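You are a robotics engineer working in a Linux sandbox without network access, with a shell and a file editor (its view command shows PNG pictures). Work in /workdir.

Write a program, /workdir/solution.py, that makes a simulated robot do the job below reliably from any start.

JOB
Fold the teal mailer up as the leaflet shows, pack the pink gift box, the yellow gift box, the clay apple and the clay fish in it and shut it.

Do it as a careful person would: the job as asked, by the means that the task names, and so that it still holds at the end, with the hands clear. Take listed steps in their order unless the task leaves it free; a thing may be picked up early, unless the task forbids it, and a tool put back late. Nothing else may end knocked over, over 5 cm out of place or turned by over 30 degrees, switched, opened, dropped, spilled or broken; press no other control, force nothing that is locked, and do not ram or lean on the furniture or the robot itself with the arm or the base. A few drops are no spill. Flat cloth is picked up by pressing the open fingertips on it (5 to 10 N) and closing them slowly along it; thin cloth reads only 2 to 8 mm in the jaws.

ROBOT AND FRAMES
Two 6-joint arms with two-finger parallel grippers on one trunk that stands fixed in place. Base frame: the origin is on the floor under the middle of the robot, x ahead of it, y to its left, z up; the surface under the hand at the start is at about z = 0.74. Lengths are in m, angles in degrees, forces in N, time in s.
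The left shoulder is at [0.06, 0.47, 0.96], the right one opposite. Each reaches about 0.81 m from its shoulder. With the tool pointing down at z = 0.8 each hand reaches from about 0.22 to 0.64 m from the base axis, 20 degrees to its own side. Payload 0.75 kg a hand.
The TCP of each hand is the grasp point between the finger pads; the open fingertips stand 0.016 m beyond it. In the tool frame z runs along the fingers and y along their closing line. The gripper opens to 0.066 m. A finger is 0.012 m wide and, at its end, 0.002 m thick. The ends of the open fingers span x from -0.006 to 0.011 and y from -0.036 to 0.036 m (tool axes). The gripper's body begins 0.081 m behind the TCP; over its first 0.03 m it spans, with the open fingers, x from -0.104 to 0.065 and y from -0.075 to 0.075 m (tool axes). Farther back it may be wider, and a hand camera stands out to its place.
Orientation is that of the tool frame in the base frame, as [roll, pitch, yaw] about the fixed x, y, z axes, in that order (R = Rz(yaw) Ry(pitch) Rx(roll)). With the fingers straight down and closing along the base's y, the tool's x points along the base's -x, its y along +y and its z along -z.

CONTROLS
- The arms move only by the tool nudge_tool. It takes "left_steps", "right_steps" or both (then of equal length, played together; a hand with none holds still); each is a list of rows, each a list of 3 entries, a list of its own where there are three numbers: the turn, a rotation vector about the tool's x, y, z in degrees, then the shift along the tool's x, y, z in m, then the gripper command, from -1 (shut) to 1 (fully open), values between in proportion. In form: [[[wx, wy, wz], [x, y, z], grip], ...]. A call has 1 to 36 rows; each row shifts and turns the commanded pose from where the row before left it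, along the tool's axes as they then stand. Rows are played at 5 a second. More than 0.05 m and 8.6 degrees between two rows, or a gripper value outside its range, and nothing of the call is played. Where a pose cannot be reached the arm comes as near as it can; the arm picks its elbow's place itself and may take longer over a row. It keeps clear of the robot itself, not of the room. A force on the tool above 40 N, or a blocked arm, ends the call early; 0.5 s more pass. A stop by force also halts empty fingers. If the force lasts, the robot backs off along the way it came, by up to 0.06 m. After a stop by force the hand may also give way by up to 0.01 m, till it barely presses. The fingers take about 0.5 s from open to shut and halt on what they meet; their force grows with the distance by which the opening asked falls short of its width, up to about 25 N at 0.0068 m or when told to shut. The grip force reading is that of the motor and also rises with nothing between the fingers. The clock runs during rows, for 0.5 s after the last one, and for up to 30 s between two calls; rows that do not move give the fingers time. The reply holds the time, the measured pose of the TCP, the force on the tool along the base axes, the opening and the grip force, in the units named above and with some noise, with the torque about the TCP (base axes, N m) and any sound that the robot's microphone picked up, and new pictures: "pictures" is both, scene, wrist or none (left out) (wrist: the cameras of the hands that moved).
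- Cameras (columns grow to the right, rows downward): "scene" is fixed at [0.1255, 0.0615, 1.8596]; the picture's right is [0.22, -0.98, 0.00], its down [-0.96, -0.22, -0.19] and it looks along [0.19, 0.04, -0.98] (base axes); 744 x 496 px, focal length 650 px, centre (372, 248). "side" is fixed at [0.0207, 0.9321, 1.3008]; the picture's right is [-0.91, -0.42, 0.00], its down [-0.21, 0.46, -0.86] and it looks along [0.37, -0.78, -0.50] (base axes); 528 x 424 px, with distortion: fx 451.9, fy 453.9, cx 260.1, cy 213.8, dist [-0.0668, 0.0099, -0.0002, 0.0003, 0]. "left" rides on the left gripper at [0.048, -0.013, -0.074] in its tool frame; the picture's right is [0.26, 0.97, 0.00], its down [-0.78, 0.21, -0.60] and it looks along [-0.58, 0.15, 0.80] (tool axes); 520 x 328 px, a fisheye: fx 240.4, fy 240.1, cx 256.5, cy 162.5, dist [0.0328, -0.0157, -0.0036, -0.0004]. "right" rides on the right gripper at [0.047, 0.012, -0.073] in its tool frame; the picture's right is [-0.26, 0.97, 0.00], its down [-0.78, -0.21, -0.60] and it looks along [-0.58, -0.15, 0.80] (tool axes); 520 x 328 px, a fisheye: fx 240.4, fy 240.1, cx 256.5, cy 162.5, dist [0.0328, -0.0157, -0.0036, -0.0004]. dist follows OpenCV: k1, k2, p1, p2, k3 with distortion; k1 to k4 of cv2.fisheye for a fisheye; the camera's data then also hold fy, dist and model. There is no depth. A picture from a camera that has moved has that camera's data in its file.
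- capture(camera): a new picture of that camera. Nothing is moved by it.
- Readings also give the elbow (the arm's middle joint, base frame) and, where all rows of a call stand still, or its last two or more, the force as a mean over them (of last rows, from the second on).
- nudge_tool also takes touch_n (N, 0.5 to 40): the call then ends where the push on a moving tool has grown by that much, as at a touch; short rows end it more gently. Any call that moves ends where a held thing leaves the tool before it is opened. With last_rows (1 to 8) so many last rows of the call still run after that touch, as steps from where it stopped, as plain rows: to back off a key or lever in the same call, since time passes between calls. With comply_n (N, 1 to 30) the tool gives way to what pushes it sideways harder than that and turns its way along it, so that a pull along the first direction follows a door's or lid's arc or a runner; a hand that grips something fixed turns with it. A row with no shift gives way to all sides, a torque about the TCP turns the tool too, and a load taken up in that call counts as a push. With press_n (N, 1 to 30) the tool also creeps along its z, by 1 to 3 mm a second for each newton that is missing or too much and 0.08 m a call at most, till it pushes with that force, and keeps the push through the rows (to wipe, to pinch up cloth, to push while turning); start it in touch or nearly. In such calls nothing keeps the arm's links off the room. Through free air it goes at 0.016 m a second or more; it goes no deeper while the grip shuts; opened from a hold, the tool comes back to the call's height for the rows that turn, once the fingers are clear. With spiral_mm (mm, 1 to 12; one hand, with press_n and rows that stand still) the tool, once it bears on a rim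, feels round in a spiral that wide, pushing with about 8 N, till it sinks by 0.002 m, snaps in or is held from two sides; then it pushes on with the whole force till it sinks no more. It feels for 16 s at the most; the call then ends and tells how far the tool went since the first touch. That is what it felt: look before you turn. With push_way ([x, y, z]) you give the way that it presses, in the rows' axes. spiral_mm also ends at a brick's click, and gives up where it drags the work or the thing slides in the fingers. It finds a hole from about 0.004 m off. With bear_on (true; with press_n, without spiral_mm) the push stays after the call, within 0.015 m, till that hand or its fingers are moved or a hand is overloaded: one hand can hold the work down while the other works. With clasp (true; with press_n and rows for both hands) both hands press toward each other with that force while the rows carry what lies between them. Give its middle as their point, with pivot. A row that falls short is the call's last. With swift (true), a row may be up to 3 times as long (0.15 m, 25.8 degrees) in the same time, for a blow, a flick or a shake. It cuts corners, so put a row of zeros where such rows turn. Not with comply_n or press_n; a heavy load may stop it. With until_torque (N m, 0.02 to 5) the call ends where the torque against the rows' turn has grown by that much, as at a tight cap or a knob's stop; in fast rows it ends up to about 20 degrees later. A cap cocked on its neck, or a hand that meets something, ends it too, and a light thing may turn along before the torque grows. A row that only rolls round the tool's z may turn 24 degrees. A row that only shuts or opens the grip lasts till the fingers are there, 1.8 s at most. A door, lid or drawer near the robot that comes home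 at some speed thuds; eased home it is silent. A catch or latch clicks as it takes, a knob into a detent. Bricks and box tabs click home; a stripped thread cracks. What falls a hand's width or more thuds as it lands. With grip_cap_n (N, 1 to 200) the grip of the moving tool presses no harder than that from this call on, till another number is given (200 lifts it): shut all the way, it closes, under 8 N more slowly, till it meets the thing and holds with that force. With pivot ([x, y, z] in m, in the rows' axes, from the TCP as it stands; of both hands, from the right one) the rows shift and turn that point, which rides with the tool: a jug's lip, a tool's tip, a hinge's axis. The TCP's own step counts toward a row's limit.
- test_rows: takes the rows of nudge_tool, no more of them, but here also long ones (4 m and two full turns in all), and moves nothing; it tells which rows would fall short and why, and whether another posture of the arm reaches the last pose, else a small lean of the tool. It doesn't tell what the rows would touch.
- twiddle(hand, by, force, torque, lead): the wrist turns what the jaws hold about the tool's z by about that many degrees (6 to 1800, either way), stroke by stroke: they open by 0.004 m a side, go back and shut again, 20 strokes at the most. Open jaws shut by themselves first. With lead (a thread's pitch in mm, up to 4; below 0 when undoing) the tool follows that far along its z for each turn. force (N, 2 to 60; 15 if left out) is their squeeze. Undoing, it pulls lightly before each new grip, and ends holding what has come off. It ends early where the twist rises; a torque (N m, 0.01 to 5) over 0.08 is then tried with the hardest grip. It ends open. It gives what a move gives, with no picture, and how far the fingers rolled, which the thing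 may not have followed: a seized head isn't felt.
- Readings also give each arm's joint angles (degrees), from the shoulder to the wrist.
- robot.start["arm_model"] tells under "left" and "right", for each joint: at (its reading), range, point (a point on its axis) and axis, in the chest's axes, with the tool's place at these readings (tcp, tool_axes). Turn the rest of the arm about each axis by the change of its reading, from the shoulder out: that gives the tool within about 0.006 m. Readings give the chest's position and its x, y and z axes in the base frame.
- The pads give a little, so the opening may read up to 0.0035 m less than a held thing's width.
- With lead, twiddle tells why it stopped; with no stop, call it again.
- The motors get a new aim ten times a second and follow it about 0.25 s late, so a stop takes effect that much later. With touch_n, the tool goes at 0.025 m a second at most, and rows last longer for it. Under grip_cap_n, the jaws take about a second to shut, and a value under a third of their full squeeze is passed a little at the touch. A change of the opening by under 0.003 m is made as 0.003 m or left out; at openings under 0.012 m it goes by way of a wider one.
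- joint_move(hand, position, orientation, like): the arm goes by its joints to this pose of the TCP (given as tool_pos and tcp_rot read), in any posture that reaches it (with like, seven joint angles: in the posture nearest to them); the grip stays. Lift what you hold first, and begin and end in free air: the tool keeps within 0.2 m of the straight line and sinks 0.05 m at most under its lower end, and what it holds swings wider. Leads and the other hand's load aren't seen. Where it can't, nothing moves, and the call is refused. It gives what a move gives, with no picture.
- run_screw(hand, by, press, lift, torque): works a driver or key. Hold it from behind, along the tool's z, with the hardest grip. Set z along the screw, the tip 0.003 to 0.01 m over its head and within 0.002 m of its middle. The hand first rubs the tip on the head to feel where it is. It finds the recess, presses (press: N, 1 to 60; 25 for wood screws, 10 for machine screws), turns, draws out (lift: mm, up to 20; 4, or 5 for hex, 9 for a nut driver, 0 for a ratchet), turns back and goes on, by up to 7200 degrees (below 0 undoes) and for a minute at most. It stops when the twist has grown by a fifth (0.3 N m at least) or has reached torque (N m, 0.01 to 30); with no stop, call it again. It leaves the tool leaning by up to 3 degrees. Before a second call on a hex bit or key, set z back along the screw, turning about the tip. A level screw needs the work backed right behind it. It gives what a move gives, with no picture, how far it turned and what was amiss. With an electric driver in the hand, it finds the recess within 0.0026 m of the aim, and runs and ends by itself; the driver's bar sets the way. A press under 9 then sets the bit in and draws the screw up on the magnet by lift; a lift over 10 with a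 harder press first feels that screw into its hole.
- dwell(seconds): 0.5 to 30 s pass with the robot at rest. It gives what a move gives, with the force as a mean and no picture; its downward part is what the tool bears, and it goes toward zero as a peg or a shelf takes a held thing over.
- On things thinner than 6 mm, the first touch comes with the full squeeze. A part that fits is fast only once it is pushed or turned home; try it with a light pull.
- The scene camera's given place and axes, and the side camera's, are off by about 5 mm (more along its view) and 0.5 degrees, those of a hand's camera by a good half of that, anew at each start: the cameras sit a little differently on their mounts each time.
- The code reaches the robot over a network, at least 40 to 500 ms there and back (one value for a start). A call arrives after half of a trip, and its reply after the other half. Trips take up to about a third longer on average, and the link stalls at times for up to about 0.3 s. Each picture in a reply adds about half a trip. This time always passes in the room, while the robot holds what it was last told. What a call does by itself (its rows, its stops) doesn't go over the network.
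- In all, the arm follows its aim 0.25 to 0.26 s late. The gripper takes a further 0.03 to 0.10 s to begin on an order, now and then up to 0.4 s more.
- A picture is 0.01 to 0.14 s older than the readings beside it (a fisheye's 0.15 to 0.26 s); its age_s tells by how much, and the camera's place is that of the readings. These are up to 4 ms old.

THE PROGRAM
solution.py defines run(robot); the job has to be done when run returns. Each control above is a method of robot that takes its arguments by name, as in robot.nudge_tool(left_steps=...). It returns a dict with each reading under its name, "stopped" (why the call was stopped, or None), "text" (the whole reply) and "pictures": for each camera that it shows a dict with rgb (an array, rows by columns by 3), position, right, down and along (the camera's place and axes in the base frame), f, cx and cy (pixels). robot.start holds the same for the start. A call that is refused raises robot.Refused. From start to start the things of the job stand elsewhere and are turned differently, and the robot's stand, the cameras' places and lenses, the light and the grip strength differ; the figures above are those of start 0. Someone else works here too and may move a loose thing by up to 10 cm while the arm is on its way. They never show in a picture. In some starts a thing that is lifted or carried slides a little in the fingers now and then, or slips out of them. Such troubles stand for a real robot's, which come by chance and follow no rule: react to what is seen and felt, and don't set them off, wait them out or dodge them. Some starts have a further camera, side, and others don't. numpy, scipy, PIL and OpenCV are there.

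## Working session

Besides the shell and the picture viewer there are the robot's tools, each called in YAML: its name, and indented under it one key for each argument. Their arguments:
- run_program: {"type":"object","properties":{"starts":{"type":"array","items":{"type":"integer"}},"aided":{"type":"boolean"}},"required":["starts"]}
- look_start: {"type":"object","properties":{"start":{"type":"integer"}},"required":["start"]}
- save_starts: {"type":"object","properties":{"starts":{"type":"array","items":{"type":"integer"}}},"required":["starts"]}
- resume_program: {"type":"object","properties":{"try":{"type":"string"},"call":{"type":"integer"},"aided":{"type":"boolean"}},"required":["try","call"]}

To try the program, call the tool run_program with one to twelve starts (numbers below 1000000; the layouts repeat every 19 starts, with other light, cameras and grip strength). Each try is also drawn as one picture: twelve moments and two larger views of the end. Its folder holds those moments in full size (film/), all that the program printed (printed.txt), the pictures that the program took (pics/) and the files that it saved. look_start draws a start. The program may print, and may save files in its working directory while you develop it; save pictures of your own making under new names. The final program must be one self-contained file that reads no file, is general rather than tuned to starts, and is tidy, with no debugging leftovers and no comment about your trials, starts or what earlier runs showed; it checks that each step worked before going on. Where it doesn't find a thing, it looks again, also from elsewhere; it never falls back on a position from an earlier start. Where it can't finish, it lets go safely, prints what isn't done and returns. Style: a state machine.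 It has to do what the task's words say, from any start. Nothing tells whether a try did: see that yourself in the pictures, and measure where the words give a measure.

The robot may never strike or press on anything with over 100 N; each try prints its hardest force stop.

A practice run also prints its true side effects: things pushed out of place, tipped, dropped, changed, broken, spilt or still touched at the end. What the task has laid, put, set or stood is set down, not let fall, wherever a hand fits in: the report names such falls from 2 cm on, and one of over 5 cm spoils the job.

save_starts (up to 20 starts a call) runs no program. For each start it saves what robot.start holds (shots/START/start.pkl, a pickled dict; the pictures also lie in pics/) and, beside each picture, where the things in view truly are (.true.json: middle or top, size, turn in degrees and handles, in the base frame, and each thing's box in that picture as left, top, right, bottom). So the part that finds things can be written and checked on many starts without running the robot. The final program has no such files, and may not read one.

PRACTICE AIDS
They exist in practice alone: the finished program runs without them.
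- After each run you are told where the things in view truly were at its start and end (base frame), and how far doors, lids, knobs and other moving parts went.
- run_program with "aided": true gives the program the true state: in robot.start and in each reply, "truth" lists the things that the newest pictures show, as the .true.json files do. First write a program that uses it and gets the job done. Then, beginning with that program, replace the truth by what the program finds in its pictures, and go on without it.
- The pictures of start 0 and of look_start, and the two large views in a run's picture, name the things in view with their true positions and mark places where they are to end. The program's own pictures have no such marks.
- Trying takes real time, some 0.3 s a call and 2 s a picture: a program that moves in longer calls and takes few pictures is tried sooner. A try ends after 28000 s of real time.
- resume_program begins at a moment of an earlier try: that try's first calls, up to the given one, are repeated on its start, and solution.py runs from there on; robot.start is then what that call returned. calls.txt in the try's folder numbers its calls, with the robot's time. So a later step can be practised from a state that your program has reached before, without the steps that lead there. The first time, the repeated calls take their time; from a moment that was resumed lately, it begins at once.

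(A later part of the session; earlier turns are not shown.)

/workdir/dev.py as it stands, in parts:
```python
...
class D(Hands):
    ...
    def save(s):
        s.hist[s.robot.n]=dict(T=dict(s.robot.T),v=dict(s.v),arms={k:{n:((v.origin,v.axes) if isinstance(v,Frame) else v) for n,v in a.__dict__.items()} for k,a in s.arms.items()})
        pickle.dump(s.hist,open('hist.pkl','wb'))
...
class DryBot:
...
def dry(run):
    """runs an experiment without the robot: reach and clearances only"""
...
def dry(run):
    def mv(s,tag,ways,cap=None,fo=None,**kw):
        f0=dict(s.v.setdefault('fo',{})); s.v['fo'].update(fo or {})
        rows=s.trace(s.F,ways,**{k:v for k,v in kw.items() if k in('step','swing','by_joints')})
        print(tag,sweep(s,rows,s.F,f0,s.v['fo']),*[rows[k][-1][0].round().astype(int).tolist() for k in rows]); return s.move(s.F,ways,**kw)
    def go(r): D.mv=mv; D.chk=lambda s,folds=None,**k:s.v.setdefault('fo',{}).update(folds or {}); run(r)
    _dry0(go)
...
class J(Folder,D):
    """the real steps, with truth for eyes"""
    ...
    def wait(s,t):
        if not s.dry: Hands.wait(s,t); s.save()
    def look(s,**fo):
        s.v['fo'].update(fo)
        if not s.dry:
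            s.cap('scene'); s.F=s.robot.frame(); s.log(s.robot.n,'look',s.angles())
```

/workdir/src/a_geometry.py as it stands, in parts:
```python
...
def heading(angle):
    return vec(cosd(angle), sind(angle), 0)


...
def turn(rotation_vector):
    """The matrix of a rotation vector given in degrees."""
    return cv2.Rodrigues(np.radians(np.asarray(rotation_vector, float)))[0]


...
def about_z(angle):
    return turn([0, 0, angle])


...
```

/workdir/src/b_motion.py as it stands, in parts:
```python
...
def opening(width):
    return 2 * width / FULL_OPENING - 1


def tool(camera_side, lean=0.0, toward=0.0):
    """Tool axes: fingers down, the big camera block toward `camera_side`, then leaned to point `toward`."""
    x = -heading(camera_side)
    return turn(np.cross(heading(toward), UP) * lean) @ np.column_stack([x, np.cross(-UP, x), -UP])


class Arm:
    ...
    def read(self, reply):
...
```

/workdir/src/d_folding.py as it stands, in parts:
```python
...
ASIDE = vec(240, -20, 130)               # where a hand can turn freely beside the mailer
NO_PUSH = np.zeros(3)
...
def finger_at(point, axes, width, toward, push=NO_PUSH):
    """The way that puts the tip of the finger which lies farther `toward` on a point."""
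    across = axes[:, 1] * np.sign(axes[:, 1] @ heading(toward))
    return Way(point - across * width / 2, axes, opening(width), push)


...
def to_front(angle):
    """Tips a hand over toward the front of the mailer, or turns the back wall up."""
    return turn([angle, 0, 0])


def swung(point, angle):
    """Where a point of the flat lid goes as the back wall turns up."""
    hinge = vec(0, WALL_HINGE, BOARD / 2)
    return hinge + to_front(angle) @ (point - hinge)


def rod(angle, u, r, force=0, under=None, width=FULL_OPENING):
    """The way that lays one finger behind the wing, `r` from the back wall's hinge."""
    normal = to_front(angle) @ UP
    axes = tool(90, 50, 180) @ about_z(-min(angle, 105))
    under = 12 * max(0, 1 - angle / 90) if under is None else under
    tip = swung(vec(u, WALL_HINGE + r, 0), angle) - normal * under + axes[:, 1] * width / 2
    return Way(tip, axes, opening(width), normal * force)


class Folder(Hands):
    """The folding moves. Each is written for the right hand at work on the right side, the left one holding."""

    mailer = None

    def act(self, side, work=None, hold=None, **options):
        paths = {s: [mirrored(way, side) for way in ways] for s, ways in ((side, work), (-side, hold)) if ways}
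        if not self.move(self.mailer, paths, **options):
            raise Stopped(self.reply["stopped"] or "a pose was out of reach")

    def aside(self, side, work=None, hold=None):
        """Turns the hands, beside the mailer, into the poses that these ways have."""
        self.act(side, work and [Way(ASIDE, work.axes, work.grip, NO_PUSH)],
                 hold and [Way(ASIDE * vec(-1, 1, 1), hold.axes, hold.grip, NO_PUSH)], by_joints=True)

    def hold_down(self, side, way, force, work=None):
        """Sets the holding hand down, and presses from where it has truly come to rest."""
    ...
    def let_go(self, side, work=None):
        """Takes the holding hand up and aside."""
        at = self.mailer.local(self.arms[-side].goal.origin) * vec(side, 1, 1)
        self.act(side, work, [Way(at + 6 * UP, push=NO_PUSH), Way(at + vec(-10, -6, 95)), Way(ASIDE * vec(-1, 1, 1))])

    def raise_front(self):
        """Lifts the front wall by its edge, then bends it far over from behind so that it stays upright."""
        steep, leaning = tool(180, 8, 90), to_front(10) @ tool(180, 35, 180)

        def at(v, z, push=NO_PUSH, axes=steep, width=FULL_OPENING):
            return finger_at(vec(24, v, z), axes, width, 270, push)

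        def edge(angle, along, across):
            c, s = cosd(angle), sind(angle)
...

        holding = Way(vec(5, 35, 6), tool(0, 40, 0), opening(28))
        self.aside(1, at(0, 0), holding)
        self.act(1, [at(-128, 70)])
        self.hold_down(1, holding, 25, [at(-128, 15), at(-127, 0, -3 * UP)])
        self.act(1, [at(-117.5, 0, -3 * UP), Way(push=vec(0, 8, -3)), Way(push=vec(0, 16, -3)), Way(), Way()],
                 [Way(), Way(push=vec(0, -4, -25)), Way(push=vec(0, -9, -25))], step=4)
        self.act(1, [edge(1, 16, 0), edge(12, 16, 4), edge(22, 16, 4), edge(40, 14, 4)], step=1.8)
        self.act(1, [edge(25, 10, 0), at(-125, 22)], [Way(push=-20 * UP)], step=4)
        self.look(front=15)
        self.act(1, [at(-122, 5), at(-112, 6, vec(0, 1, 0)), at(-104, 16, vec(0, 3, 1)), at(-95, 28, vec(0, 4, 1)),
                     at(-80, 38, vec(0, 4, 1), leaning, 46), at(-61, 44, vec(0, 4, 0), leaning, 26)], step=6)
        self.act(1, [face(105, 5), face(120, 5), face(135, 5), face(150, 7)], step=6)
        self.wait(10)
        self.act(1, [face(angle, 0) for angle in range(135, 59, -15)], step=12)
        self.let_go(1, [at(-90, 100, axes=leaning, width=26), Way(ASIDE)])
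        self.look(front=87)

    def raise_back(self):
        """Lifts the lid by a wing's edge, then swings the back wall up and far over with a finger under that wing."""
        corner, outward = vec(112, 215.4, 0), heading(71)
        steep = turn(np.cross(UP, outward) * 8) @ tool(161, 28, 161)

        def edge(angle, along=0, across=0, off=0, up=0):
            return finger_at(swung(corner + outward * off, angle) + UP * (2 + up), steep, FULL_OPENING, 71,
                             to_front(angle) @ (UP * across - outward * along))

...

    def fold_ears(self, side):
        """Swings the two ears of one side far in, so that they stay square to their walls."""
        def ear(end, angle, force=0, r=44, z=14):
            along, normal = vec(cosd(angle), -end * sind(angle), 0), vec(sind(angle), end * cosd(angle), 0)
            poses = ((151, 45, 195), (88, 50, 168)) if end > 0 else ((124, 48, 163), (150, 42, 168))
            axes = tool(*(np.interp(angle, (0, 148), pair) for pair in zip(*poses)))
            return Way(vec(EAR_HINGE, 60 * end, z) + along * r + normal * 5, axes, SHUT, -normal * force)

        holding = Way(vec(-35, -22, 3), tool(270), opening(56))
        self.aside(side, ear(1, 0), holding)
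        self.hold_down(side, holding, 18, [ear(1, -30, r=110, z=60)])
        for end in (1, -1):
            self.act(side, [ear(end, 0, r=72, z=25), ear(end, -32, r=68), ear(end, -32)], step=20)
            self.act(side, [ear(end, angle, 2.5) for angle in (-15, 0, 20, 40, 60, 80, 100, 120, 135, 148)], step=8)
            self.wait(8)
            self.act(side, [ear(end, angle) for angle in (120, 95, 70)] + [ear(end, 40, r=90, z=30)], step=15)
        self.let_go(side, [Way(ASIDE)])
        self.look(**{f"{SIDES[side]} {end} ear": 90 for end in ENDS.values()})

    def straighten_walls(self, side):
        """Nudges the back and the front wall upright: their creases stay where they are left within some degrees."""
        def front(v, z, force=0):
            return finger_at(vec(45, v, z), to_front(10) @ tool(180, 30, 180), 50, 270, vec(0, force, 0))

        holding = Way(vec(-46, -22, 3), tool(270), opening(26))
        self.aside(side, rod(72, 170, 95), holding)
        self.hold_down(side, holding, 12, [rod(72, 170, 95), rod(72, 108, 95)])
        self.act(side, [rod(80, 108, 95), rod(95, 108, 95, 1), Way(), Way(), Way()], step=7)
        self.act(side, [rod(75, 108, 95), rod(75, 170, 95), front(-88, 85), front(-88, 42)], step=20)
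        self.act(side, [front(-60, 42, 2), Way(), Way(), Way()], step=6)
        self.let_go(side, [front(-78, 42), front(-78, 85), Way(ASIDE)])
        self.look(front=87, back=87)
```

View /workdir/view/side.png

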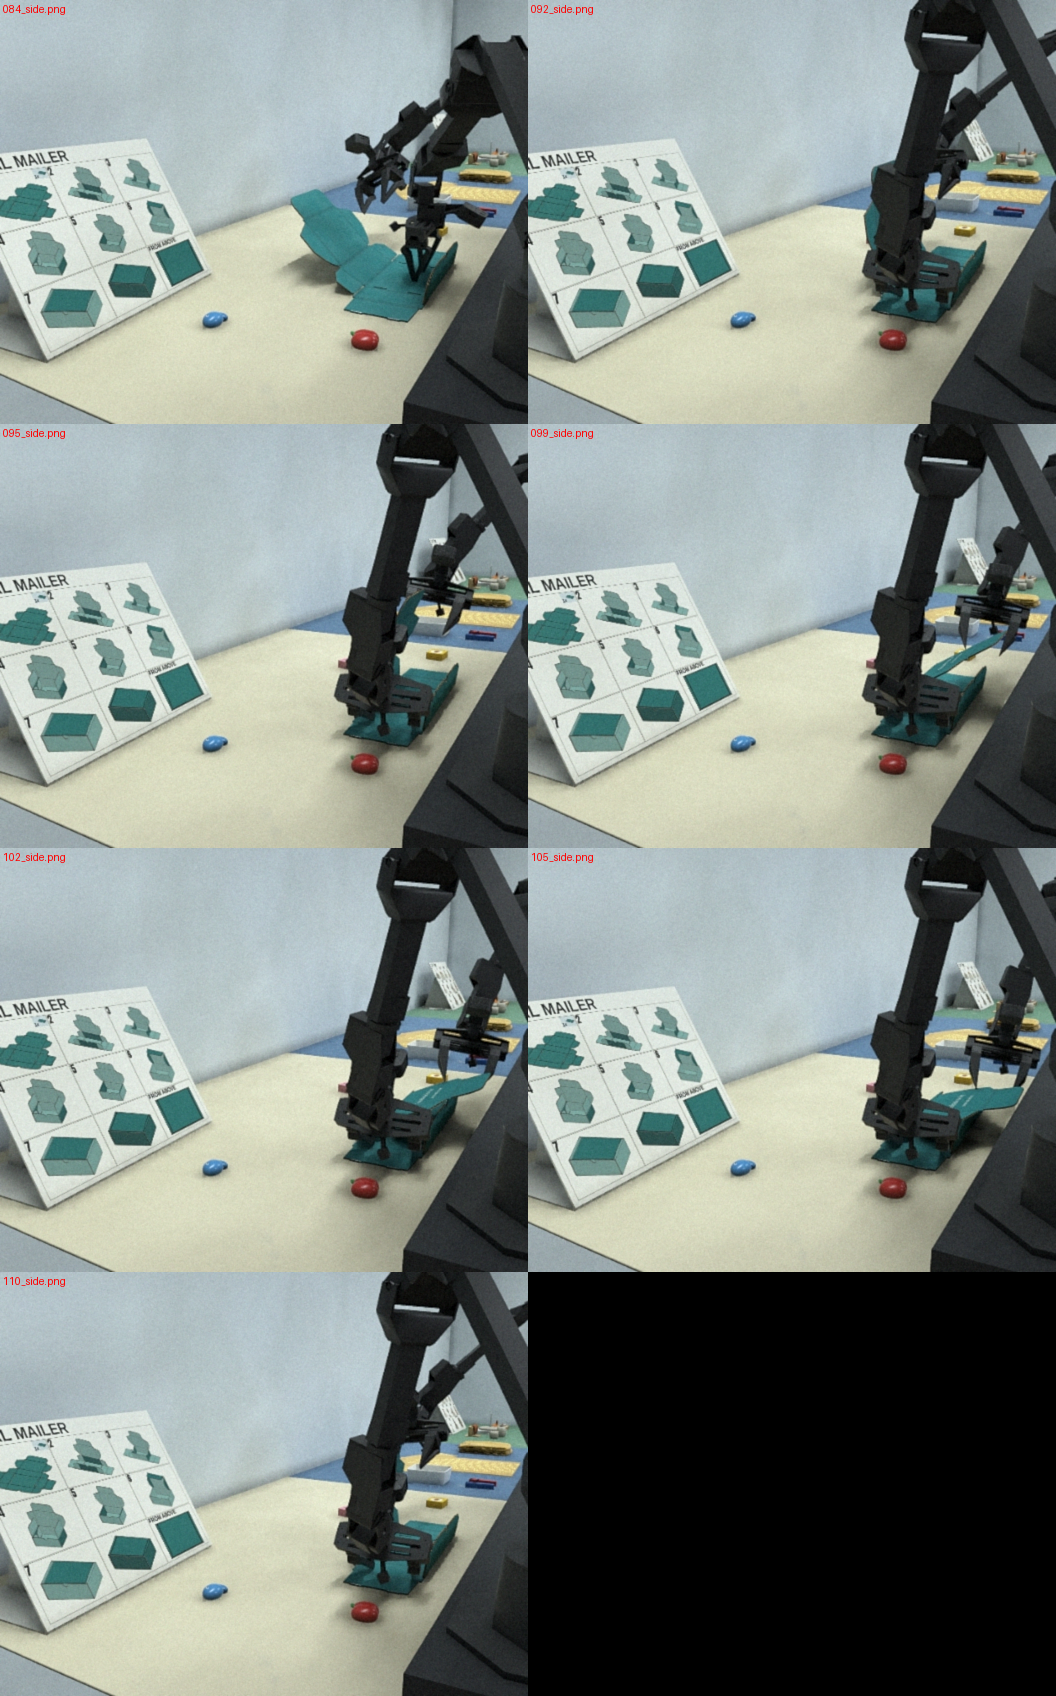

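```bash
cd /workdir
python3 - <<'E'
p='src/d_folding.py'; s=open(p).read()
a=s.index("    def raise_back"); b=s.index("    def fold_ears")
s=s[:a]+'''    def lift_lid(self):
        """Lifts the lid by a wing's edge until it stays a little off the table."""
        corner, outward = vec(112, 215.4, 0), heading(71)
        steep = turn(np.cross(UP, outward) * 8) @ tool(161, 28, 161)

        def edge(angle, along=0, across=0, off=0, up=0):
            return finger_at(swung(corner + outward * off, angle) + UP * (2 + up), steep, FULL_OPENING, 71,
                             to_front(angle) @ (UP * across - outward * along))

        holding = Way(vec(15, -20, 3), tool(270), opening(60))
        self.aside(1, edge(0), holding)
        self.act(1, [edge(0, off=9, up=70)])
        self.hold_down(1, holding, 25, [edge(0, off=9, up=15), edge(0, across=-2, off=9)])
        self.act(1, [edge(0, 0, -2), edge(0, 9, -2), Way(), Way()], step=4)
        self.act(1, [edge(0.5, 9), edge(12, 9, 2), edge(32, 9, 2)], step=3)
        self.act(1, [edge(20, 5), edge(12, off=14), edge(12, off=14, up=50)], step=8)
        self.let_go(1, [Way(ASIDE)])
        self.look(lid=10)

    def raise_back(self):
        """Swings the back wall up and far over, with a finger behind one of the lid's wings."""
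        def rod(angle, u, force=0, under=None):
            normal = to_front(angle) @ UP
            axes = tool(90, 50, 180) @ about_z(-min(angle, 100))
            under = 12 * max(0, 1 - angle / 90) if under is None else under
            tip = swung(vec(u, WALL_HINGE + 128, 0), angle) - normal * under + axes[:, 1] * FULL_OPENING / 2
            return Way(tip, axes, OPEN, normal * force)

        holding = Way(vec(-138, -12, 7), tool(0, 50, 0), OPEN)
        self.aside(1, rod(0, 0), holding)
        self.hold_down(1, holding, 26, [rod(0, 155, under=-60), rod(0, 150, under=-15), rod(0, 146, under=-1)])
        self.act(1, [rod(0, 118, under=-1)], step=6)
        self.act(1, [rod(6, 104, 1, 2), rod(14, 96, 2), rod(25, 94, 2.5)], step=6)
        self.act(1, [rod(angle, 94, 2.5) for angle in (40, 55, 70, 85, 100, 115, 130, 142, 154)], step=8)
        self.wait(10)
        self.act(1, [rod(angle, u) for angle, u in ((135, 95), (120, 100), (100, 110), (80, 118), (74, 170))], step=12)
        self.let_go(1, [Way(ASIDE)])
        self.look(back=80)

'''+s[b:]
a=s.index("def rod(angle, u, r"); b=s.index("class Folder")
s=s[:a]+s[b:]
s=s[:s.index("\n    def straighten_walls")]
s=s.replace("[Way(push=-20 * UP)], step=4)","[Way(push=vec(0, -4, -25))], step=4)")
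s=s.replace('''    def raise_front(self):''','''    def hold_wall(self, side, work=None):
        """Holds the mailer down by its front wall, which the fingers clamp upright."""
        holding = Way(vec(-42, -WALL_HINGE - 6, 100), tool(180, 12, 0), opening(60))
        self.aside(side, work and work[0], holding)
        self.act(side, hold=[holding])
        self.act(side, work, [Way(vec(-42, -WALL_HINGE - 4, 40)), Way(vec(-42, -WALL_HINGE, 9))], step=20)
        self.act(side, hold=[Way(grip=opening(width)) for width in (45, 30, 18, 8, 0, 0)])
        self.act(side, hold=[Way(push=-force * UP) for force in (8, 15, 22, 22)])

    def release_wall(self, side, work=None):
        self.act(side, hold=[Way(push=NO_PUSH), Way(grip=opening(40)), Way(), Way()])
        self.let_go(side, work)

    def raise_front(self):''')
a=s.index("        holding = Way(vec(-35, -22, 3)"); b=s.index("        for end in (1, -1):\n            self.act(side, [ear(end, 0, r=72")
s=s[:a]+"        self.hold_wall(side, [ear(1, -30, r=110, z=60)])\n"+s[b:]
s=s.replace("        self.let_go(side, [Way(ASIDE)])\n        self.look(**{","        self.release_wall(side, [Way(ASIDE)])\n        self.look(**{")
open(p,'w').write(s)
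E
cat > solution.py <<'E'
import sys; sys.path.insert(0,'/workdir')
from dev import *
def run(robot):
    d=J(robot,14,('041',14)); d.snap=True; d.look()
    d.raise_front(); d.lift_lid(); d.raise_back(); d.fold_ears(1); d.fold_ears(-1)
if __name__=='__main__': dry(run)
E
./dr 200
```

```text
hold_down:58 L.fin+1/L:-13@9 L.rail2/T:-10@8 L.root+1/L:-10@9 L.body/T:-8@9 L.rail/T:-6@8 L.root+1/lw:-2@7 L.fish/lw:-2@9 L.mount/T:2@9 [10] [44, 37, 83, 47, 39, -79]
hold_down:59 L.forearm/card:-16@5 L.wrist/lw:-15@4 L.fin+1/L:-13@3 L.fin+1/K:-12@5 L.fish/lbe:-11@5 L.rail2/L:-11@3 L.root+1/L:-10@5 L.rail2/T:-10@0 R.fin-1/F:-8@5 L.body/T:-8@0 L.body/L:-7@4 L.d405/T
hold_down:62 L.forearm/card:-16@1 L.wrist/lw:-15@2 L.fin+1/K:-12@2 L.fish/lbe:-11@2 L.root+1/L:-10@1 L.rail2/L:-10@1 R.fin-1/F:-8@0 L.body/L:-6@2 L.rail/L:-6@2 L.d405/L:-5@2 L.mount/L:2@2 [4] [43, 49,
raise_fro:101 L.forearm/card:-16@0 L.wrist/lw:-15@7 L.fin+1/K:-12@7 L.fish/lbe:-11@7 L.root+1/L:-10@4 L.rail2/L:-10@4 R.fin-1/F:-8@0 L.body/L:-6@7 L.rail/L:-6@1 L.d405/L:-5@7 L.mount/L:2@7 [8] [65, 44
raise_fro:103 L.forearm/card:-16@0 L.wrist/lw:-15@0 L.fin+1/K:-12@0 L.fish/lbe:-11@0 L.root+1/L:-10@0 L.rail2/L:-10@0 L.body/L:-6@0 L.rail/L:-6@0 L.d405/L:-5@0 L.mount/L:2@0 [26] [64, 41, 79, -9, 57, 
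raise_fro:104 L.forearm/card:-16@0 L.wrist/lw:-15@5 L.fin+1/K:-12@5 L.fish/lbe:-11@1 L.root+1/L:-10@0 L.rail2/L:-10@0 L.body/L:-6@5 L.rail/L:-6@5 L.d405/L:-5@5 R.fin-1/F:-3@8 L.mount/L:2@5 [9] [66, 41
raise_fro:106 L.forearm/card:-16@0 L.wrist/lw:-15@0 L.fin+1/K:-12@0 L.fish/lbe:-11@0 L.root+1/L:-10@0 L.rail2/L:-10@0 L.body/L:-6@0 L.rail/L:-6@0 L.d405/L:-5@0 R.fin+1/F:-3@5 L.mount/L:2@0 [20] [53, 3
raise_fro:108 L.forearm/card:-16@0 L.wrist/lw:-15@0 L.fin+1/K:-12@0 L.fish/lbe:-11@0 L.root+1/L:-10@0 L.rail2/L:-10@0 L.body/L:-6@0 L.rail/L:-6@0 L.d405/L:-5@0 L.mount/L:2@0 R.rail/rw:3@9 R.rail2/L:5@
raise_fro:110 L.forearm/card:-16@0 L.wrist/lw:-15@0 L.fin+1/K:-12@0 L.fish/lbe:-11@0 L.root+1/L:-10@0 L.rail2/L:-10@0 L.body/L:-6@0 L.rail/L:-6@0 L.d405/L:-5@0 L.mount/L:2@0 R.rail/rw:3@0 R.rail2/L:5@
let_go:67 L.forearm/card:-16@0 L.wrist/lw:-15@2 L.fin+1/L:-13@7 L.fin+1/K:-12@0 L.fish/lbe:-12@1 L.rail2/L:-12@7 L.root+1/L:-11@1 L.rail2/T:-11@8 L.root+1/T:-9@11 L.body/T:-8@9 L.body/L:-7@5 L.d405/T:
hold_down:59 R.joint/1:6@5 [6] [27, 63, 49, 30, 56, -56] [58, 59, 51, 0, 70, -122]
hold_down:62 R.joint/1:6@0 [4] [58, 59, 51, 0, 70, -122]
lift_lid:127 R.joint/1:6@0 [7] [28, 61, 52, 30, 54, -56]
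raise_bac:147 R.fin+1/rw:-9@13 R.fin-1/rw:-8@24 [44] [42, 25, 129, 107, 37, -157]
raise_bac:149 R.fin-1/rw:-4@12 [21] [20, 26, 104, 66, 52, -98]
hold_wall:75 L.fin+1/F:-5@5 L.fin-1/F:-1@6 [7] [55, 39, 92, 11, 40, 138]
hold_wall:76 L.fin+1/F:-5@1 L.fin-1/F:-1@2 [5] [55, 39, 92, 11, 40, 138]
fold_ears:163 L.fin+1/F:-5@0 L.fin-1/F:-1@0 [10] [24, 50, 81, 57, 57, -73]
fold_ears:164 R.fin+1/rbe:-12@20 R.fin-1/rbe:-9@20 L.fin+1/F:-5@0 L.fin-1/F:-1@0 [21] [38, 42, 104, 105, 31, -56]
fold_ears:166 R.fin+1/rbe:-12@0 R.fin-1/rbe:-9@0 L.fin+1/F:-5@0 L.fin-1/F:-1@0 [11] [24, 35, 112, 73, 47, -80]
fold_ears:163 L.fin+1/F:-5@0 L.fin-1/F:-1@0 [10] [45, 30, 137, 144, 36, -130]
fold_ears:164 R.fin+1/rfe:-12@20 R.fin-1/rfe:-11@20 L.fin+1/F:-5@0 L.fin-1/F:-1@0 [21] [47, 35, 113, 105, 21, -112]
fold_ears:166 R.fin+1/rfe:-12@0 R.fin-1/rfe:-11@0 L.fin+1/F:-5@0 L.fin-1/F:-1@0 [11] [30, 29, 127, 111, 33, -115]
release_w:79 L.fin+1/F:-5@0 L.fin-1/F:-1@1 [5] [55, 39, 92, 11, 40, 138]
hold_wall:75 R.fin-1/F:-5@5 R.fin+1/F:-1@6 [7] [55, 39, 91, 11, 40, 138]
hold_wall:76 R.fin-1/F:-5@0 R.fin+1/F:-1@2 [5] [55, 39, 91, 11, 40, 138]
fold_ears:163 R.fin-1/F:-5@0 R.fin+1/F:-1@0 [10] [24, 50, 81, 57, 57, -74]
fold_ears:164 L.fin-1/lbe:-12@20 L.fin+1/lbe:-8@20 R.fin-1/F:-5@0 R.fin+1/F:-1@0 [21] [38, 42, 105, 105, 31, -56]
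fold_ears:166 L.fin-1/lbe:-12@0 L.fin+1/lbe:-8@0 R.fin-1/F:-5@0 R.fin+1/F:-1@0 [11] [24, 35, 112, 73, 47, -80]
fold_ears:163 R.fin-1/F:-5@0 R.fin+1/F:-1@0 [10] [45, 29, 137, 144, 36, -130]
fold_ears:164 L.fin-1/lfe:-12@20 L.fin+1/lfe:-11@20 R.fin-1/F:-5@0 R.fin+1/F:-1@0 [21] [46, 35, 113, 105, 21, -113]
fold_ears:166 L.fin-1/lfe:-12@0 L.fin+1/lfe:-11@0 R.fin-1/F:-5@0 R.fin+1/F:-1@0 [11] [30, 29, 127, 110, 33, -115]
release_w:79 R.fin-1/F:-5@0 R.fin+1/F:-1@0 [5] [55, 39, 91, 11, 40, 138]
```

```bash
cd /workdir; sed -i "s/d.snap=True; d.look()/d.snap=True; d.v['fo']={}; d.look()/" solution.py; sed -i 's/v=dict(s.v),arms/v=copy.deepcopy(s.v),arms/' dev.py; ./dr 200 | head -8
```

```text
raise_fro:101 R.fin+1/F:-1@3 [8] [65, 44, 82, -9, 51, -19] [43, 49, 82, 59, 33, -93]
raise_fro:103 R.fin+1/F:-1@1 [26] [64, 41, 79, -9, 57, -22]
raise_fro:106 R.fin+1/F:-3@5 [20] [53, 31, 107, 60, 15, -95]
hold_down:59 R.joint/1:6@5 [6] [27, 63, 49, 30, 56, -56] [58, 59, 51, 0, 70, -122]
hold_down:62 R.joint/1:6@0 [4] [58, 59, 51, 0, 70, -122]
lift_lid:127 R.fin-1/rw:-2@4 R.joint/1:6@0 [7] [28, 61, 52, 30, 54, -56]
lift_lid:128 R.fin-1/rw:-2@1 [32] [29, 48, 61, 29, 58, -52]
raise_bac:145 R.fin-1/rw:-2@5 [6] [22, 61, 58, 59, 55, -11]
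```

resume_program:
  try: "041_start14"
  call: 14
  aided: true

```text
start 14: the program crashed; ended at 97 s after 28 calls; force stops 1, the hardest at 40 N; side effects: mailer is still touched; picture: runs/042_start14/film.png
truly, at the start (base frame, m): teal mailer middle [0.339, 0.064, 0.741], turned -83.0 degrees; pink gift box middle [0.525, -0.199, 0.749], turned 72.0 degrees; teal mailer inside top [0.343, 0.064, 0.743], turned -83.0 degrees; yellow gift box middle [0.371, -0.387, 0.749], turned -4.0 degrees; clay apple middle [0.308, 0.327, 0.749], turned -77.0 degrees; clay fish middle [0.536, 0.374, 0.75], turned 1.0 degrees; teal mailer left back ear middle [0.413, 0.189, 0.741], turned to 0.0 degrees (shut 90.0, open 0.0); teal mailer left inner wall middle [0.318, 0.251, 0.741], turned to 0.0 degrees (shut 90.0, open 0.0); teal mailer left wall top middle [0.321, 0.219, 0.741], turned to 0.0 degrees (shut 90.0, open 0.0); teal mailer left outer wall middle [0.325, 0.186, 0.741], turned to -0.0 degrees (shut 90.0, open 0.0); teal mailer left lid wing middle [0.503, 0.187, 0.741], turned to 0.0 degrees (shut 90.0, open 0.0); teal mailer right front ear middle [0.266, -0.062, 0.741], turned to -0.0 degrees (shut 90.0, open 0.0); teal mailer right outer wall middle [0.353, -0.059, 0.741], turned to -0.0 degrees (shut 90.0, open 0.0); teal mailer right wall top middle [0.357, -0.091, 0.741], turned to 0.0 degrees (shut 90.0, open 0.0); teal mailer back wall middle [0.427, 0.074, 0.741], turned to -0.0 degrees (shut 90.0, open 0.0); teal mailer right inner wall middle [0.36, -0.123, 0.741], turned to 0.0 degrees (shut 90.0, open 0.0)
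truly, at the end (base frame, m): teal mailer middle [0.385, -0.002, 0.741], turned -90.0 degrees; pink gift box middle [0.525, -0.199, 0.749], turned 72.0 degrees; teal mailer inside top [0.389, -0.002, 0.743], turned -90.0 degrees; yellow gift box middle [0.371, -0.387, 0.749], turned -4.0 degrees; clay apple middle [0.308, 0.327, 0.749], turned -77.0 degrees; clay fish middle [0.536, 0.374, 0.75], turned 1.0 degrees; teal mailer right lid wing middle [0.563, -0.104, 0.742], turned to 0.0 degrees (shut 90.0, open 0.0); teal mailer front wall middle [0.324, -0.003, 0.771], turned to 85.0 degrees (shut 90.0, open 0.0); teal mailer lid middle [0.561, -0.001, 0.741], turned to -0.0 degrees (shut 90.0, open 0.0); teal mailer right back ear middle [0.474, -0.118, 0.742], turned to 0.0 degrees (shut 90.0, open 0.0); teal mailer right front ear middle [0.322, -0.119, 0.769], turned to -6.9 degrees (shut 90.0, open 0.0); teal mailer back wall middle [0.474, -0.001, 0.741], turned to -0.0 degrees (shut 90.0, open 0.0); teal mailer right outer wall middle [0.386, -0.125, 0.742], turned to 0.0 degrees (shut 90.0, open 0.0); teal mailer tuck flap middle [0.644, 0.0, 0.742], turned to 0.0 degrees (shut 90.0, open 0.0); teal mailer left front ear middle [0.32, 0.113, 0.769], turned to -6.9 degrees (shut 90.0, open 0.0); teal mailer left outer wall middle [0.384, 0.121, 0.742], turned to 0.0 degrees (shut 90.0, open 0.0)
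truly, parts that move: teal mailer left back ear turns from 90 (shut) to 0 (open) degrees: 0 at the start, 0 to 0.1 on the way, 0.1 at the end; teal mailer left inner wall turns from 90 (shut) to 0 (open) degrees: 0 at the start, 0 to 0 on the way, 0 at the end; teal mailer left wall top turns from 90 (shut) to 0 (open) degrees: 0 at the start, 0 to 0.1 on the way, 0.1 at the end; teal mailer left outer wall turns from 90 (shut) to 0 (open) degrees: -0 at the start, -0 to 0.1 on the way, 0 at the end; teal mailer left lid wing turns from 90 (shut) to 0 (open) degrees: 0 at the start, 0 to 0 on the way, 0 at the end; teal mailer right front ear turns from 90 (shut) to 0 (open) degrees: -0 at the start, -19.1 to -0 on the way, -6.9 at the end; teal mailer right outer wall turns from 90 (shut) to 0 (open) degrees: -0 at the start, -0 to 0.1 on the way, 0 at the end; teal mailer right wall top turns from 90 (shut) to 0 (open) degrees: 0 at the start, 0 to 0.1 on the way, 0.1 at the end
Traceback (most recent call last):
  File "solution.py", line 5, in run
    d.raise_front(); d.lift_lid(); d.raise_back(); d.fold_ears(1); d.fold_ears(-1)
                     ~~~~~~~~~~^^
  File "/workdir/src/d_folding.py", line 126, in lift_lid
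    self.hold_down(1, holding, 25, [edge(0, off=9, up=15), edge(0, across=-2, off=9)])
    ~~~~~~~~~~~~~~^^^^^^^^^^^^^^^^^^^^^^^^^^^^^^^^^^^^^^^^^^^^^^^^^^^^^^^^^^^^^^^^^^^^
  File "/workdir/src/d_folding.py", line 59, in hold_down
    self.act(side, work, [Way(way.tip + 17 * UP), Way(way.tip, push=-5 * UP)], step=20)
    ~~~~~~~~^^^^^^^^^^^^^^^^^^^^^^^^^^^^^^^^^^^^^^^^^^^^^^^^^^^^^^^^^^^^^^^^^^^^^^^^^^^
  File "/workdir/dev.py", line 190, in act
    if not s.mv(tag,paths,cap=cap,fo=fo,**kw): raise Stopped(tag)
                                               ^^^^^^^^^^^^^^^^^^
dev.Stopped: hold_down:59
```

```bash
cd /workdir; ./lg "" 200 | grep -E '\||look|STOP|runs|Err|hold_wall'
```

```text
/workdir/runs/042_start14
15 look M[383, 1, 742] y-90 t0 
17 raise_fro:99 R[24,-95,74] e[0,1,0] F[0,-1,-1] w66 | M[383,1,742] y-90 t0   
22 raise_fro:101 R[28,-83,3] e[4,2,-1] F[8,-17,3] w66 L[5,37,7] e[-1,1,-1] F[3,14,23] w28 | M[387,-2,741] y-89 t0   
24 raise_fro:103 R[27,-74,34] e[3,-3,-8] F[-3,-12,2] w66 | M[387,-2,741] y-89 t0 F=32  
26 raise_fro:104 R[22,-91,26] e[-2,2,0] F[-5,3,-3] w66 L[5,37,7] e[-1,1,0] F[-2,4,25] w28 | M[387,-2,741] y-89 t0 F=13  
28 look M[387, -2, 741] y-89 t0 F=13
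29 raise_fro:106 R[19,-54,47] e[-5,-6,1] F[2,-8,0] w27 | M[387,-2,741] y-89 t0 F=85  
31 raise_fro:108 R[20,-17,33] e[-4,-8,2] F[5,-9,9] w27 | M[387,-2,741] y-89 t0 F=142 lfe=-16 rfe=-16  
34 raise_fro:110 R[22,-69,46] e[-2,1,1] F[-4,3,-2] w26 | M[387,-2,741] y-89 t0 F=85 lfe=-7 rfe=-7  
37 look M[385, -1, 742] y-90 t0 lfe=-7 rfe=-7
39 lift_lid:125 R[104,192,73] e[0,-1,-4] F[4,-9,1] w66 | M[385,-1,742] y-90 t0 lfe=-7  
```

```bash
cd /workdir; ./lg "" 420 | sed -n '/^39 /,/^44 /p'; ./lg 041 300 | sed -n '/^38 /,/^43 /p'; grep -n "" runs/042*/calls.txt | tail -3 | cut -c1-400
```

```text
39 lift_lid:125 R[104,192,73] e[0,-1,-4] F[4,-9,1] w66 | M[385,-1,742] y-90 t0 lfe=-7  
41 hold_down:58 L[16,-24,97] e[1,2,-1] F[-4,-2,-1] w61  
42 hold_down:59 R[103,192,8] e[0,0,0] F[-1,1,0] w65 L[13,-20,4] e[0,0,0] F[12,7,2] w60 ['stopped in row 7 (left hand): the force on the tool passed its limit at 40 N (the readings are from after the stop); the commanded pose is now the measured one'] STOPPED
    ~~~~~~~~^^^^^^^^^^^^^^^^^^^^^^^^^^^^^^^^^^^^^^^^^^^^^^^^^^^^^^^^^^^^^^^^^^^^^^^^^^^
  File "/workdir/dev.py", line 190, in act
    if not s.mv(tag,paths,cap=cap,fo=fo,**kw): raise Stopped(tag)
                                               ^^^^^^^^^^^^^^^^^^
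dev.Stopped: hold_down:59
38 raise_bac:121 R[104,192,70] e[0,-1,-6] F[5,-10,0] w64 | M[394,2,742] y-89 t0   
40 hold_down:67 L[16,-24,97] e[1,2,-1] F[-7,-5,-1] w61  
41 hold_down:68 R[102,192,8] e[-2,-1,1] F[5,-9,7] w65 L[14,-18,3] e[-1,2,0] F[5,3,8] w60  
42 hold_down:71 L[15,-18,4] e[0,0,0] F[-8,-4,22] w61  
43 raise_bac:123 R[97,185,7] e[-4,0,0] F[-2,19,4] w66 | M[394,1,741] y-89 t0 F=83  
40:40 91.3 s capture
41:41 94.5 s nudge_tool
42:42 96.5 s nudge_tool
```

```bash
cd /workdir; python3 - <<'E'
p='src/d_folding.py'; s=open(p).read()
s=s.replace('''        self.act(side, work, [Way(way.tip + 17 * UP), Way(way.tip, push=-5 * UP)], step=20)
''','''        self.act(side, work, [Way(way.tip + 11 * UP)], step=20)
        self.act(side, hold=[Way(way.tip, push=-5 * UP)], step=2.5)
''')
open(p,'w').write(s)
E
sed -i "s/('041',14)/('042',37)/; s/d.v\['fo'\]={}; //; s/d.raise_front(); //" solution.py; ./dr 200 | head -4
```

```text
hold_down:59 R.joint/1:6@6 [7] [27, 63, 48, 30, 57, -56] [58, 59, 50, 0, 72, -122]
hold_down:60 R.joint/1:6@0 [6] [58, 60, 50, 0, 71, -122]
hold_down:63 R.joint/1:6@0 [4] [58, 60, 50, 0, 71, -122]
lift_lid:128 R.fin-1/rw:-2@3 R.joint/1:6@0 [7] [28, 61, 52, 30, 55, -56]
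```

resume_program:
  try: "042_start14"
  call: 37
  aided: true

```text
start 14: the program ran to its end; ended at 319 s after 81 calls; force stops 0; side effects: none; picture: runs/043_start14/film.png
truly, at the start (base frame, m): teal mailer middle [0.339, 0.064, 0.741], turned -83.0 degrees; pink gift box middle [0.525, -0.199, 0.749], turned 72.0 degrees; teal mailer inside top [0.343, 0.064, 0.743], turned -83.0 degrees; yellow gift box middle [0.371, -0.387, 0.749], turned -4.0 degrees; clay apple middle [0.308, 0.327, 0.749], turned -77.0 degrees; clay fish middle [0.536, 0.374, 0.75], turned 1.0 degrees; teal mailer left back ear middle [0.413, 0.189, 0.741], turned to 0.0 degrees (shut 90.0, open 0.0); teal mailer left inner wall middle [0.318, 0.251, 0.741], turned to 0.0 degrees (shut 90.0, open 0.0); teal mailer left wall top middle [0.321, 0.219, 0.741], turned to 0.0 degrees (shut 90.0, open 0.0); teal mailer left outer wall middle [0.325, 0.186, 0.741], turned to -0.0 degrees (shut 90.0, open 0.0); teal mailer left lid wing middle [0.503, 0.187, 0.741], turned to 0.0 degrees (shut 90.0, open 0.0); teal mailer right front ear middle [0.266, -0.062, 0.741], turned to -0.0 degrees (shut 90.0, open 0.0); teal mailer right outer wall middle [0.353, -0.059, 0.741], turned to -0.0 degrees (shut 90.0, open 0.0); teal mailer right wall top middle [0.357, -0.091, 0.741], turned to 0.0 degrees (shut 90.0, open 0.0); teal mailer back wall middle [0.427, 0.074, 0.741], turned to -0.0 degrees (shut 90.0, open 0.0); teal mailer right inner wall middle [0.36, -0.123, 0.741], turned to 0.0 degrees (shut 90.0, open 0.0)
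truly, at the end (base frame, m): teal mailer middle [0.378, -0.003, 0.741], turned -93.0 degrees; pink gift box middle [0.525, -0.199, 0.749], turned 72.0 degrees; teal mailer inside top [0.382, -0.003, 0.743], turned -93.0 degrees; yellow gift box middle [0.371, -0.387, 0.749], turned -4.0 degrees; clay apple middle [0.308, 0.327, 0.749], turned -77.0 degrees; clay fish middle [0.536, 0.374, 0.75], turned 1.0 degrees; teal mailer left inner wall middle [0.389, 0.185, 0.742], turned to -0.0 degrees (shut 90.0, open 0.0); teal mailer right inner wall middle [0.368, -0.191, 0.742], turned to -0.0 degrees (shut 90.0, open 0.0); teal mailer right lid wing middle [0.444, -0.11, 0.858], turned to 4.7 degrees (shut 90.0, open 0.0); teal mailer right wall top middle [0.369, -0.158, 0.742], turned to 0.1 degrees (shut 90.0, open 0.0); teal mailer left wall top middle [0.387, 0.153, 0.742], turned to 1.2 degrees (shut 90.0, open 0.0); teal mailer left lid wing middle [0.457, 0.097, 0.858], turned to 0.0 degrees (shut 90.0, open 0.0); teal mailer right front ear middle [0.338, -0.093, 0.772], turned to 84.7 degrees (shut 90.0, open 0.0); teal mailer right outer wall middle [0.371, -0.126, 0.742], turned to 0.1 degrees (shut 90.0, open 0.0); teal mailer left outer wall middle [0.385, 0.12, 0.742], turned to 0.1 degrees (shut 90.0, open 0.0); teal mailer left front ear middle [0.348, 0.091, 0.772], turned to 85.5 degrees (shut 90.0, open 0.0)
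truly, parts that move: teal mailer left back ear turns from 90 (shut) to 0 (open) degrees: 0 at the start, -5.7 to 148.2 on the way, 87.8 at the end; teal mailer left inner wall turns from 90 (shut) to 0 (open) degrees: 0 at the start, 0 to 0 on the way, -0 at the end; teal mailer left wall top turns from 90 (shut) to 0 (open) degrees: 0 at the start, 0 to 1.6 on the way, 1.2 at the end; teal mailer left outer wall turns from 90 (shut) to 0 (open) degrees: -0 at the start, -0.1 to 5.5 on the way, 0.1 at the end; teal mailer left lid wing turns from 90 (shut) to 0 (open) degrees: 0 at the start, 0 to 0 on the way, 0 at the end; teal mailer right front ear turns from 90 (shut) to 0 (open) degrees: -0 at the start, -19.1 to 142.7 on the way, 84.7 at the end; teal mailer right outer wall turns from 90 (shut) to 0 (open) degrees: -0 at the start, -0 to 0.1 on the way, 0.1 at the end; teal mailer right wall top turns from 90 (shut) to 0 (open) degrees: 0 at the start, 0 to 0.1 on the way, 0.1 at the end
```

```bash
cd /workdir; ./lg "" 200 | grep -E '\||look|STOP|runs|Err|hold_wall'
```

```text
/workdir/runs/043_start14
38 look M[385, -1, 742] y-90 t0 lfe=-7 rfe=-7
40 lift_lid:126 R[105,193,72] e[1,0,-5] F[0,-1,0] w66 | M[385,-1,742] y-90 t0 lfe=-7  
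46 lift_lid:128 R[98,184,7] e[-4,-1,0] F[2,9,4] w66 | M[385,-1,741] y-90 t0 F=85 lfe=-7 rfe=-7  
48 lift_lid:129 R[99,159,84] e[-3,-3,-6] F[-1,16,2] w66 | M[384,-1,741] y-90 t0 K=11 F=85 lfe=-7 L=27 rfe=-7 rw=11  
50 lift_lid:130 R[105,193,84] e[0,-1,-8] F[-8,15,-1] w66 | M[384,-1,741] y-90 t0 F=85 lfe=-7 L=8 rfe=-7 rw=1  
53 look M[384, 0, 742] y-90 t0 lfe=-7 rfe=-7
59 raise_bac:146 R[99,188,27] e[2,1,0] F[2,-2,0] w66 | M[384,1,742] y-90 t1 lfe=-7 L=8 rw=2  
61 raise_bac:147 R[77,168,65] e[2,3,-4] F[2,-1,-4] w66 | M[387,2,750] y-89 t6 K=7 lbe=5 lfe=-7 lo=6 L=16 rw=9  
64 raise_bac:148 R[96,-85,57] e[-1,3,3] F[-2,3,-1] w66 | M[374,-3,742] y-94 t0 lbe=-4 lfe=-7 lt=2 rfe=-7 rw=8  
67 raise_bac:150 R[163,66,131] e[-1,0,0] F[-1,5,-1] w66 | M[374,-3,742] y-94 t0 F=85 lbe=-1 lfe=-7 lt=2 L=12 rbe=-1 rw=5  
70 look M[374, -3, 742] y-94 t0 lfe=-7 lt=1 rbe=-1 rfe=-7 rw=5
73 hold_wall:74 L[-42,-64,101] e[0,1,1] F[-6,-5,-1] w61  
74 hold_wall:75 R[183,118,59] e[0,-1,-1] F[1,-2,-1] w0 L[-43,-56,9] e[-1,3,0] F[0,0,-1] w61 | M[374,-3,742] y-94 t0 K=82 F=85 lbe=-1 lfe=-7 lt=1 rbe=-1 rw=5  
76 hold_wall:76 L[-43,-56,9] e[-1,3,0] F[0,0,0] w2  
77 hold_wall:77 L[-43,-56,9] e[-1,3,0] F[1,0,17] w2  
78 fold_ears:164 R[122,88,16] e[-2,1,2] F[-1,2,-2] w0 | M[377,-3,742] y-94 t0 K=80 F=89 lfe=-7 lt=1 rbe=-1 rw=5  
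80 fold_ears:165 R[56,37,17] e[1,4,3] F[0,1,0] w0 | M[377,-3,742] y-94 t0 K=76 F=89 lfe=-7 L=11 rbe=150 rfe=-7 rw=5  
83 fold_ears:167 R[161,5,32] e[-1,-1,2] F[0,0,-1] w0 | M[377,-3,742] y-94 t0 F=89 lfe=-7 lt=1 rbe=90 rfe=-7 rw=5  
85 fold_ears:164 R[124,-87,16] e[0,0,2] F[2,-1,-1] w0 | M[377,-3,742] y-94 t0 K=76 F=89 lfe=-7 lt=1 rbe=90 rfe=-7  
87 fold_ears:165 R[63,-26,14] e[7,6,0] F[6,2,0] w0 | M[377,-3,742] y-94 t0 K=76 F=89 lfe=-7 lt=1 rbe=90 rfe=143  
90 fold_ears:167 R[161,-6,32] e[-2,0,2] F[-1,1,-3] w0 | M[376,-3,742] y-94 t0 F=90 lfe=-7 lt=1 rbe=90 rfe=85 rw=5  
94 look M[376, -3, 741] y-94 t0 lfe=-7 lt=1 rfe=85 rw=5
97 hold_wall:74 R[44,-67,101] e[2,-2,1] F[6,-3,-1] w60  
98 hold_wall:75 L[-183,120,59] e[0,1,-1] F[-1,-5,-1] w0 R[42,-60,11] e[0,-1,2] F[2,-1,0] w60 | M[376,-3,741] y-94 t0 K=76 F=85 lbe=-1 lt=1 rbe=90 rfe=85  
100 hold_wall:76 R[42,-59,12] e[0,0,3] F[-2,1,0] w2  
101 hold_wall:77 R[42,-59,12] e[0,0,3] F[2,-1,16] w2  
102 fold_ears:164 L[-123,88,14] e[1,1,0] F[2,6,-3] w0 | M[378,-2,742] y-93 t0 F=90 lbe=-1 lt=1 rbe=90 rfe=85  
104 fold_ears:165 L[-58,35,14] e[-2,2,0] F[-2,-4,1] w0 | M[378,-3,742] y-93 t0 K=77 F=90 lbe=146 lfe=-7 lt=1 rbe=90 rfe=85  
107 fold_ears:167 L[-160,8,33] e[2,2,3] F[0,-1,1] w0 | M[378,-3,742] y-93 t0 F=90 lbe=88 lfe=-7 lt=1 rbe=90 rfe=85  
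109 fold_ears:164 L[-125,-86,14] e[0,2,0] F[0,-1,-1] w0 | M[378,-3,742] y-93 t0 K=77 F=90 lfe=-7 lt=1 rbe=90 rfe=85  
111 fold_ears:165 L[-62,-26,13] e[-6,7,-1] F[-6,1,-1] w0 | M[378,-3,742] y-93 t0 K=77 F=90 lbe=88 lfe=144 lt=1 rbe=90 rfe=85  
114 fold_ears:167 L[-160,-2,33] e[2,4,3] F[0,1,0] w0 | M[378,-3,742] y-93 t0 F=90 lbe=88 lfe=86 lt=1 rbe=90 rfe=85  
118 look M[378, -3, 741] y-93 t0 lfe=86 lt=1 rfe=85 rw=5
```

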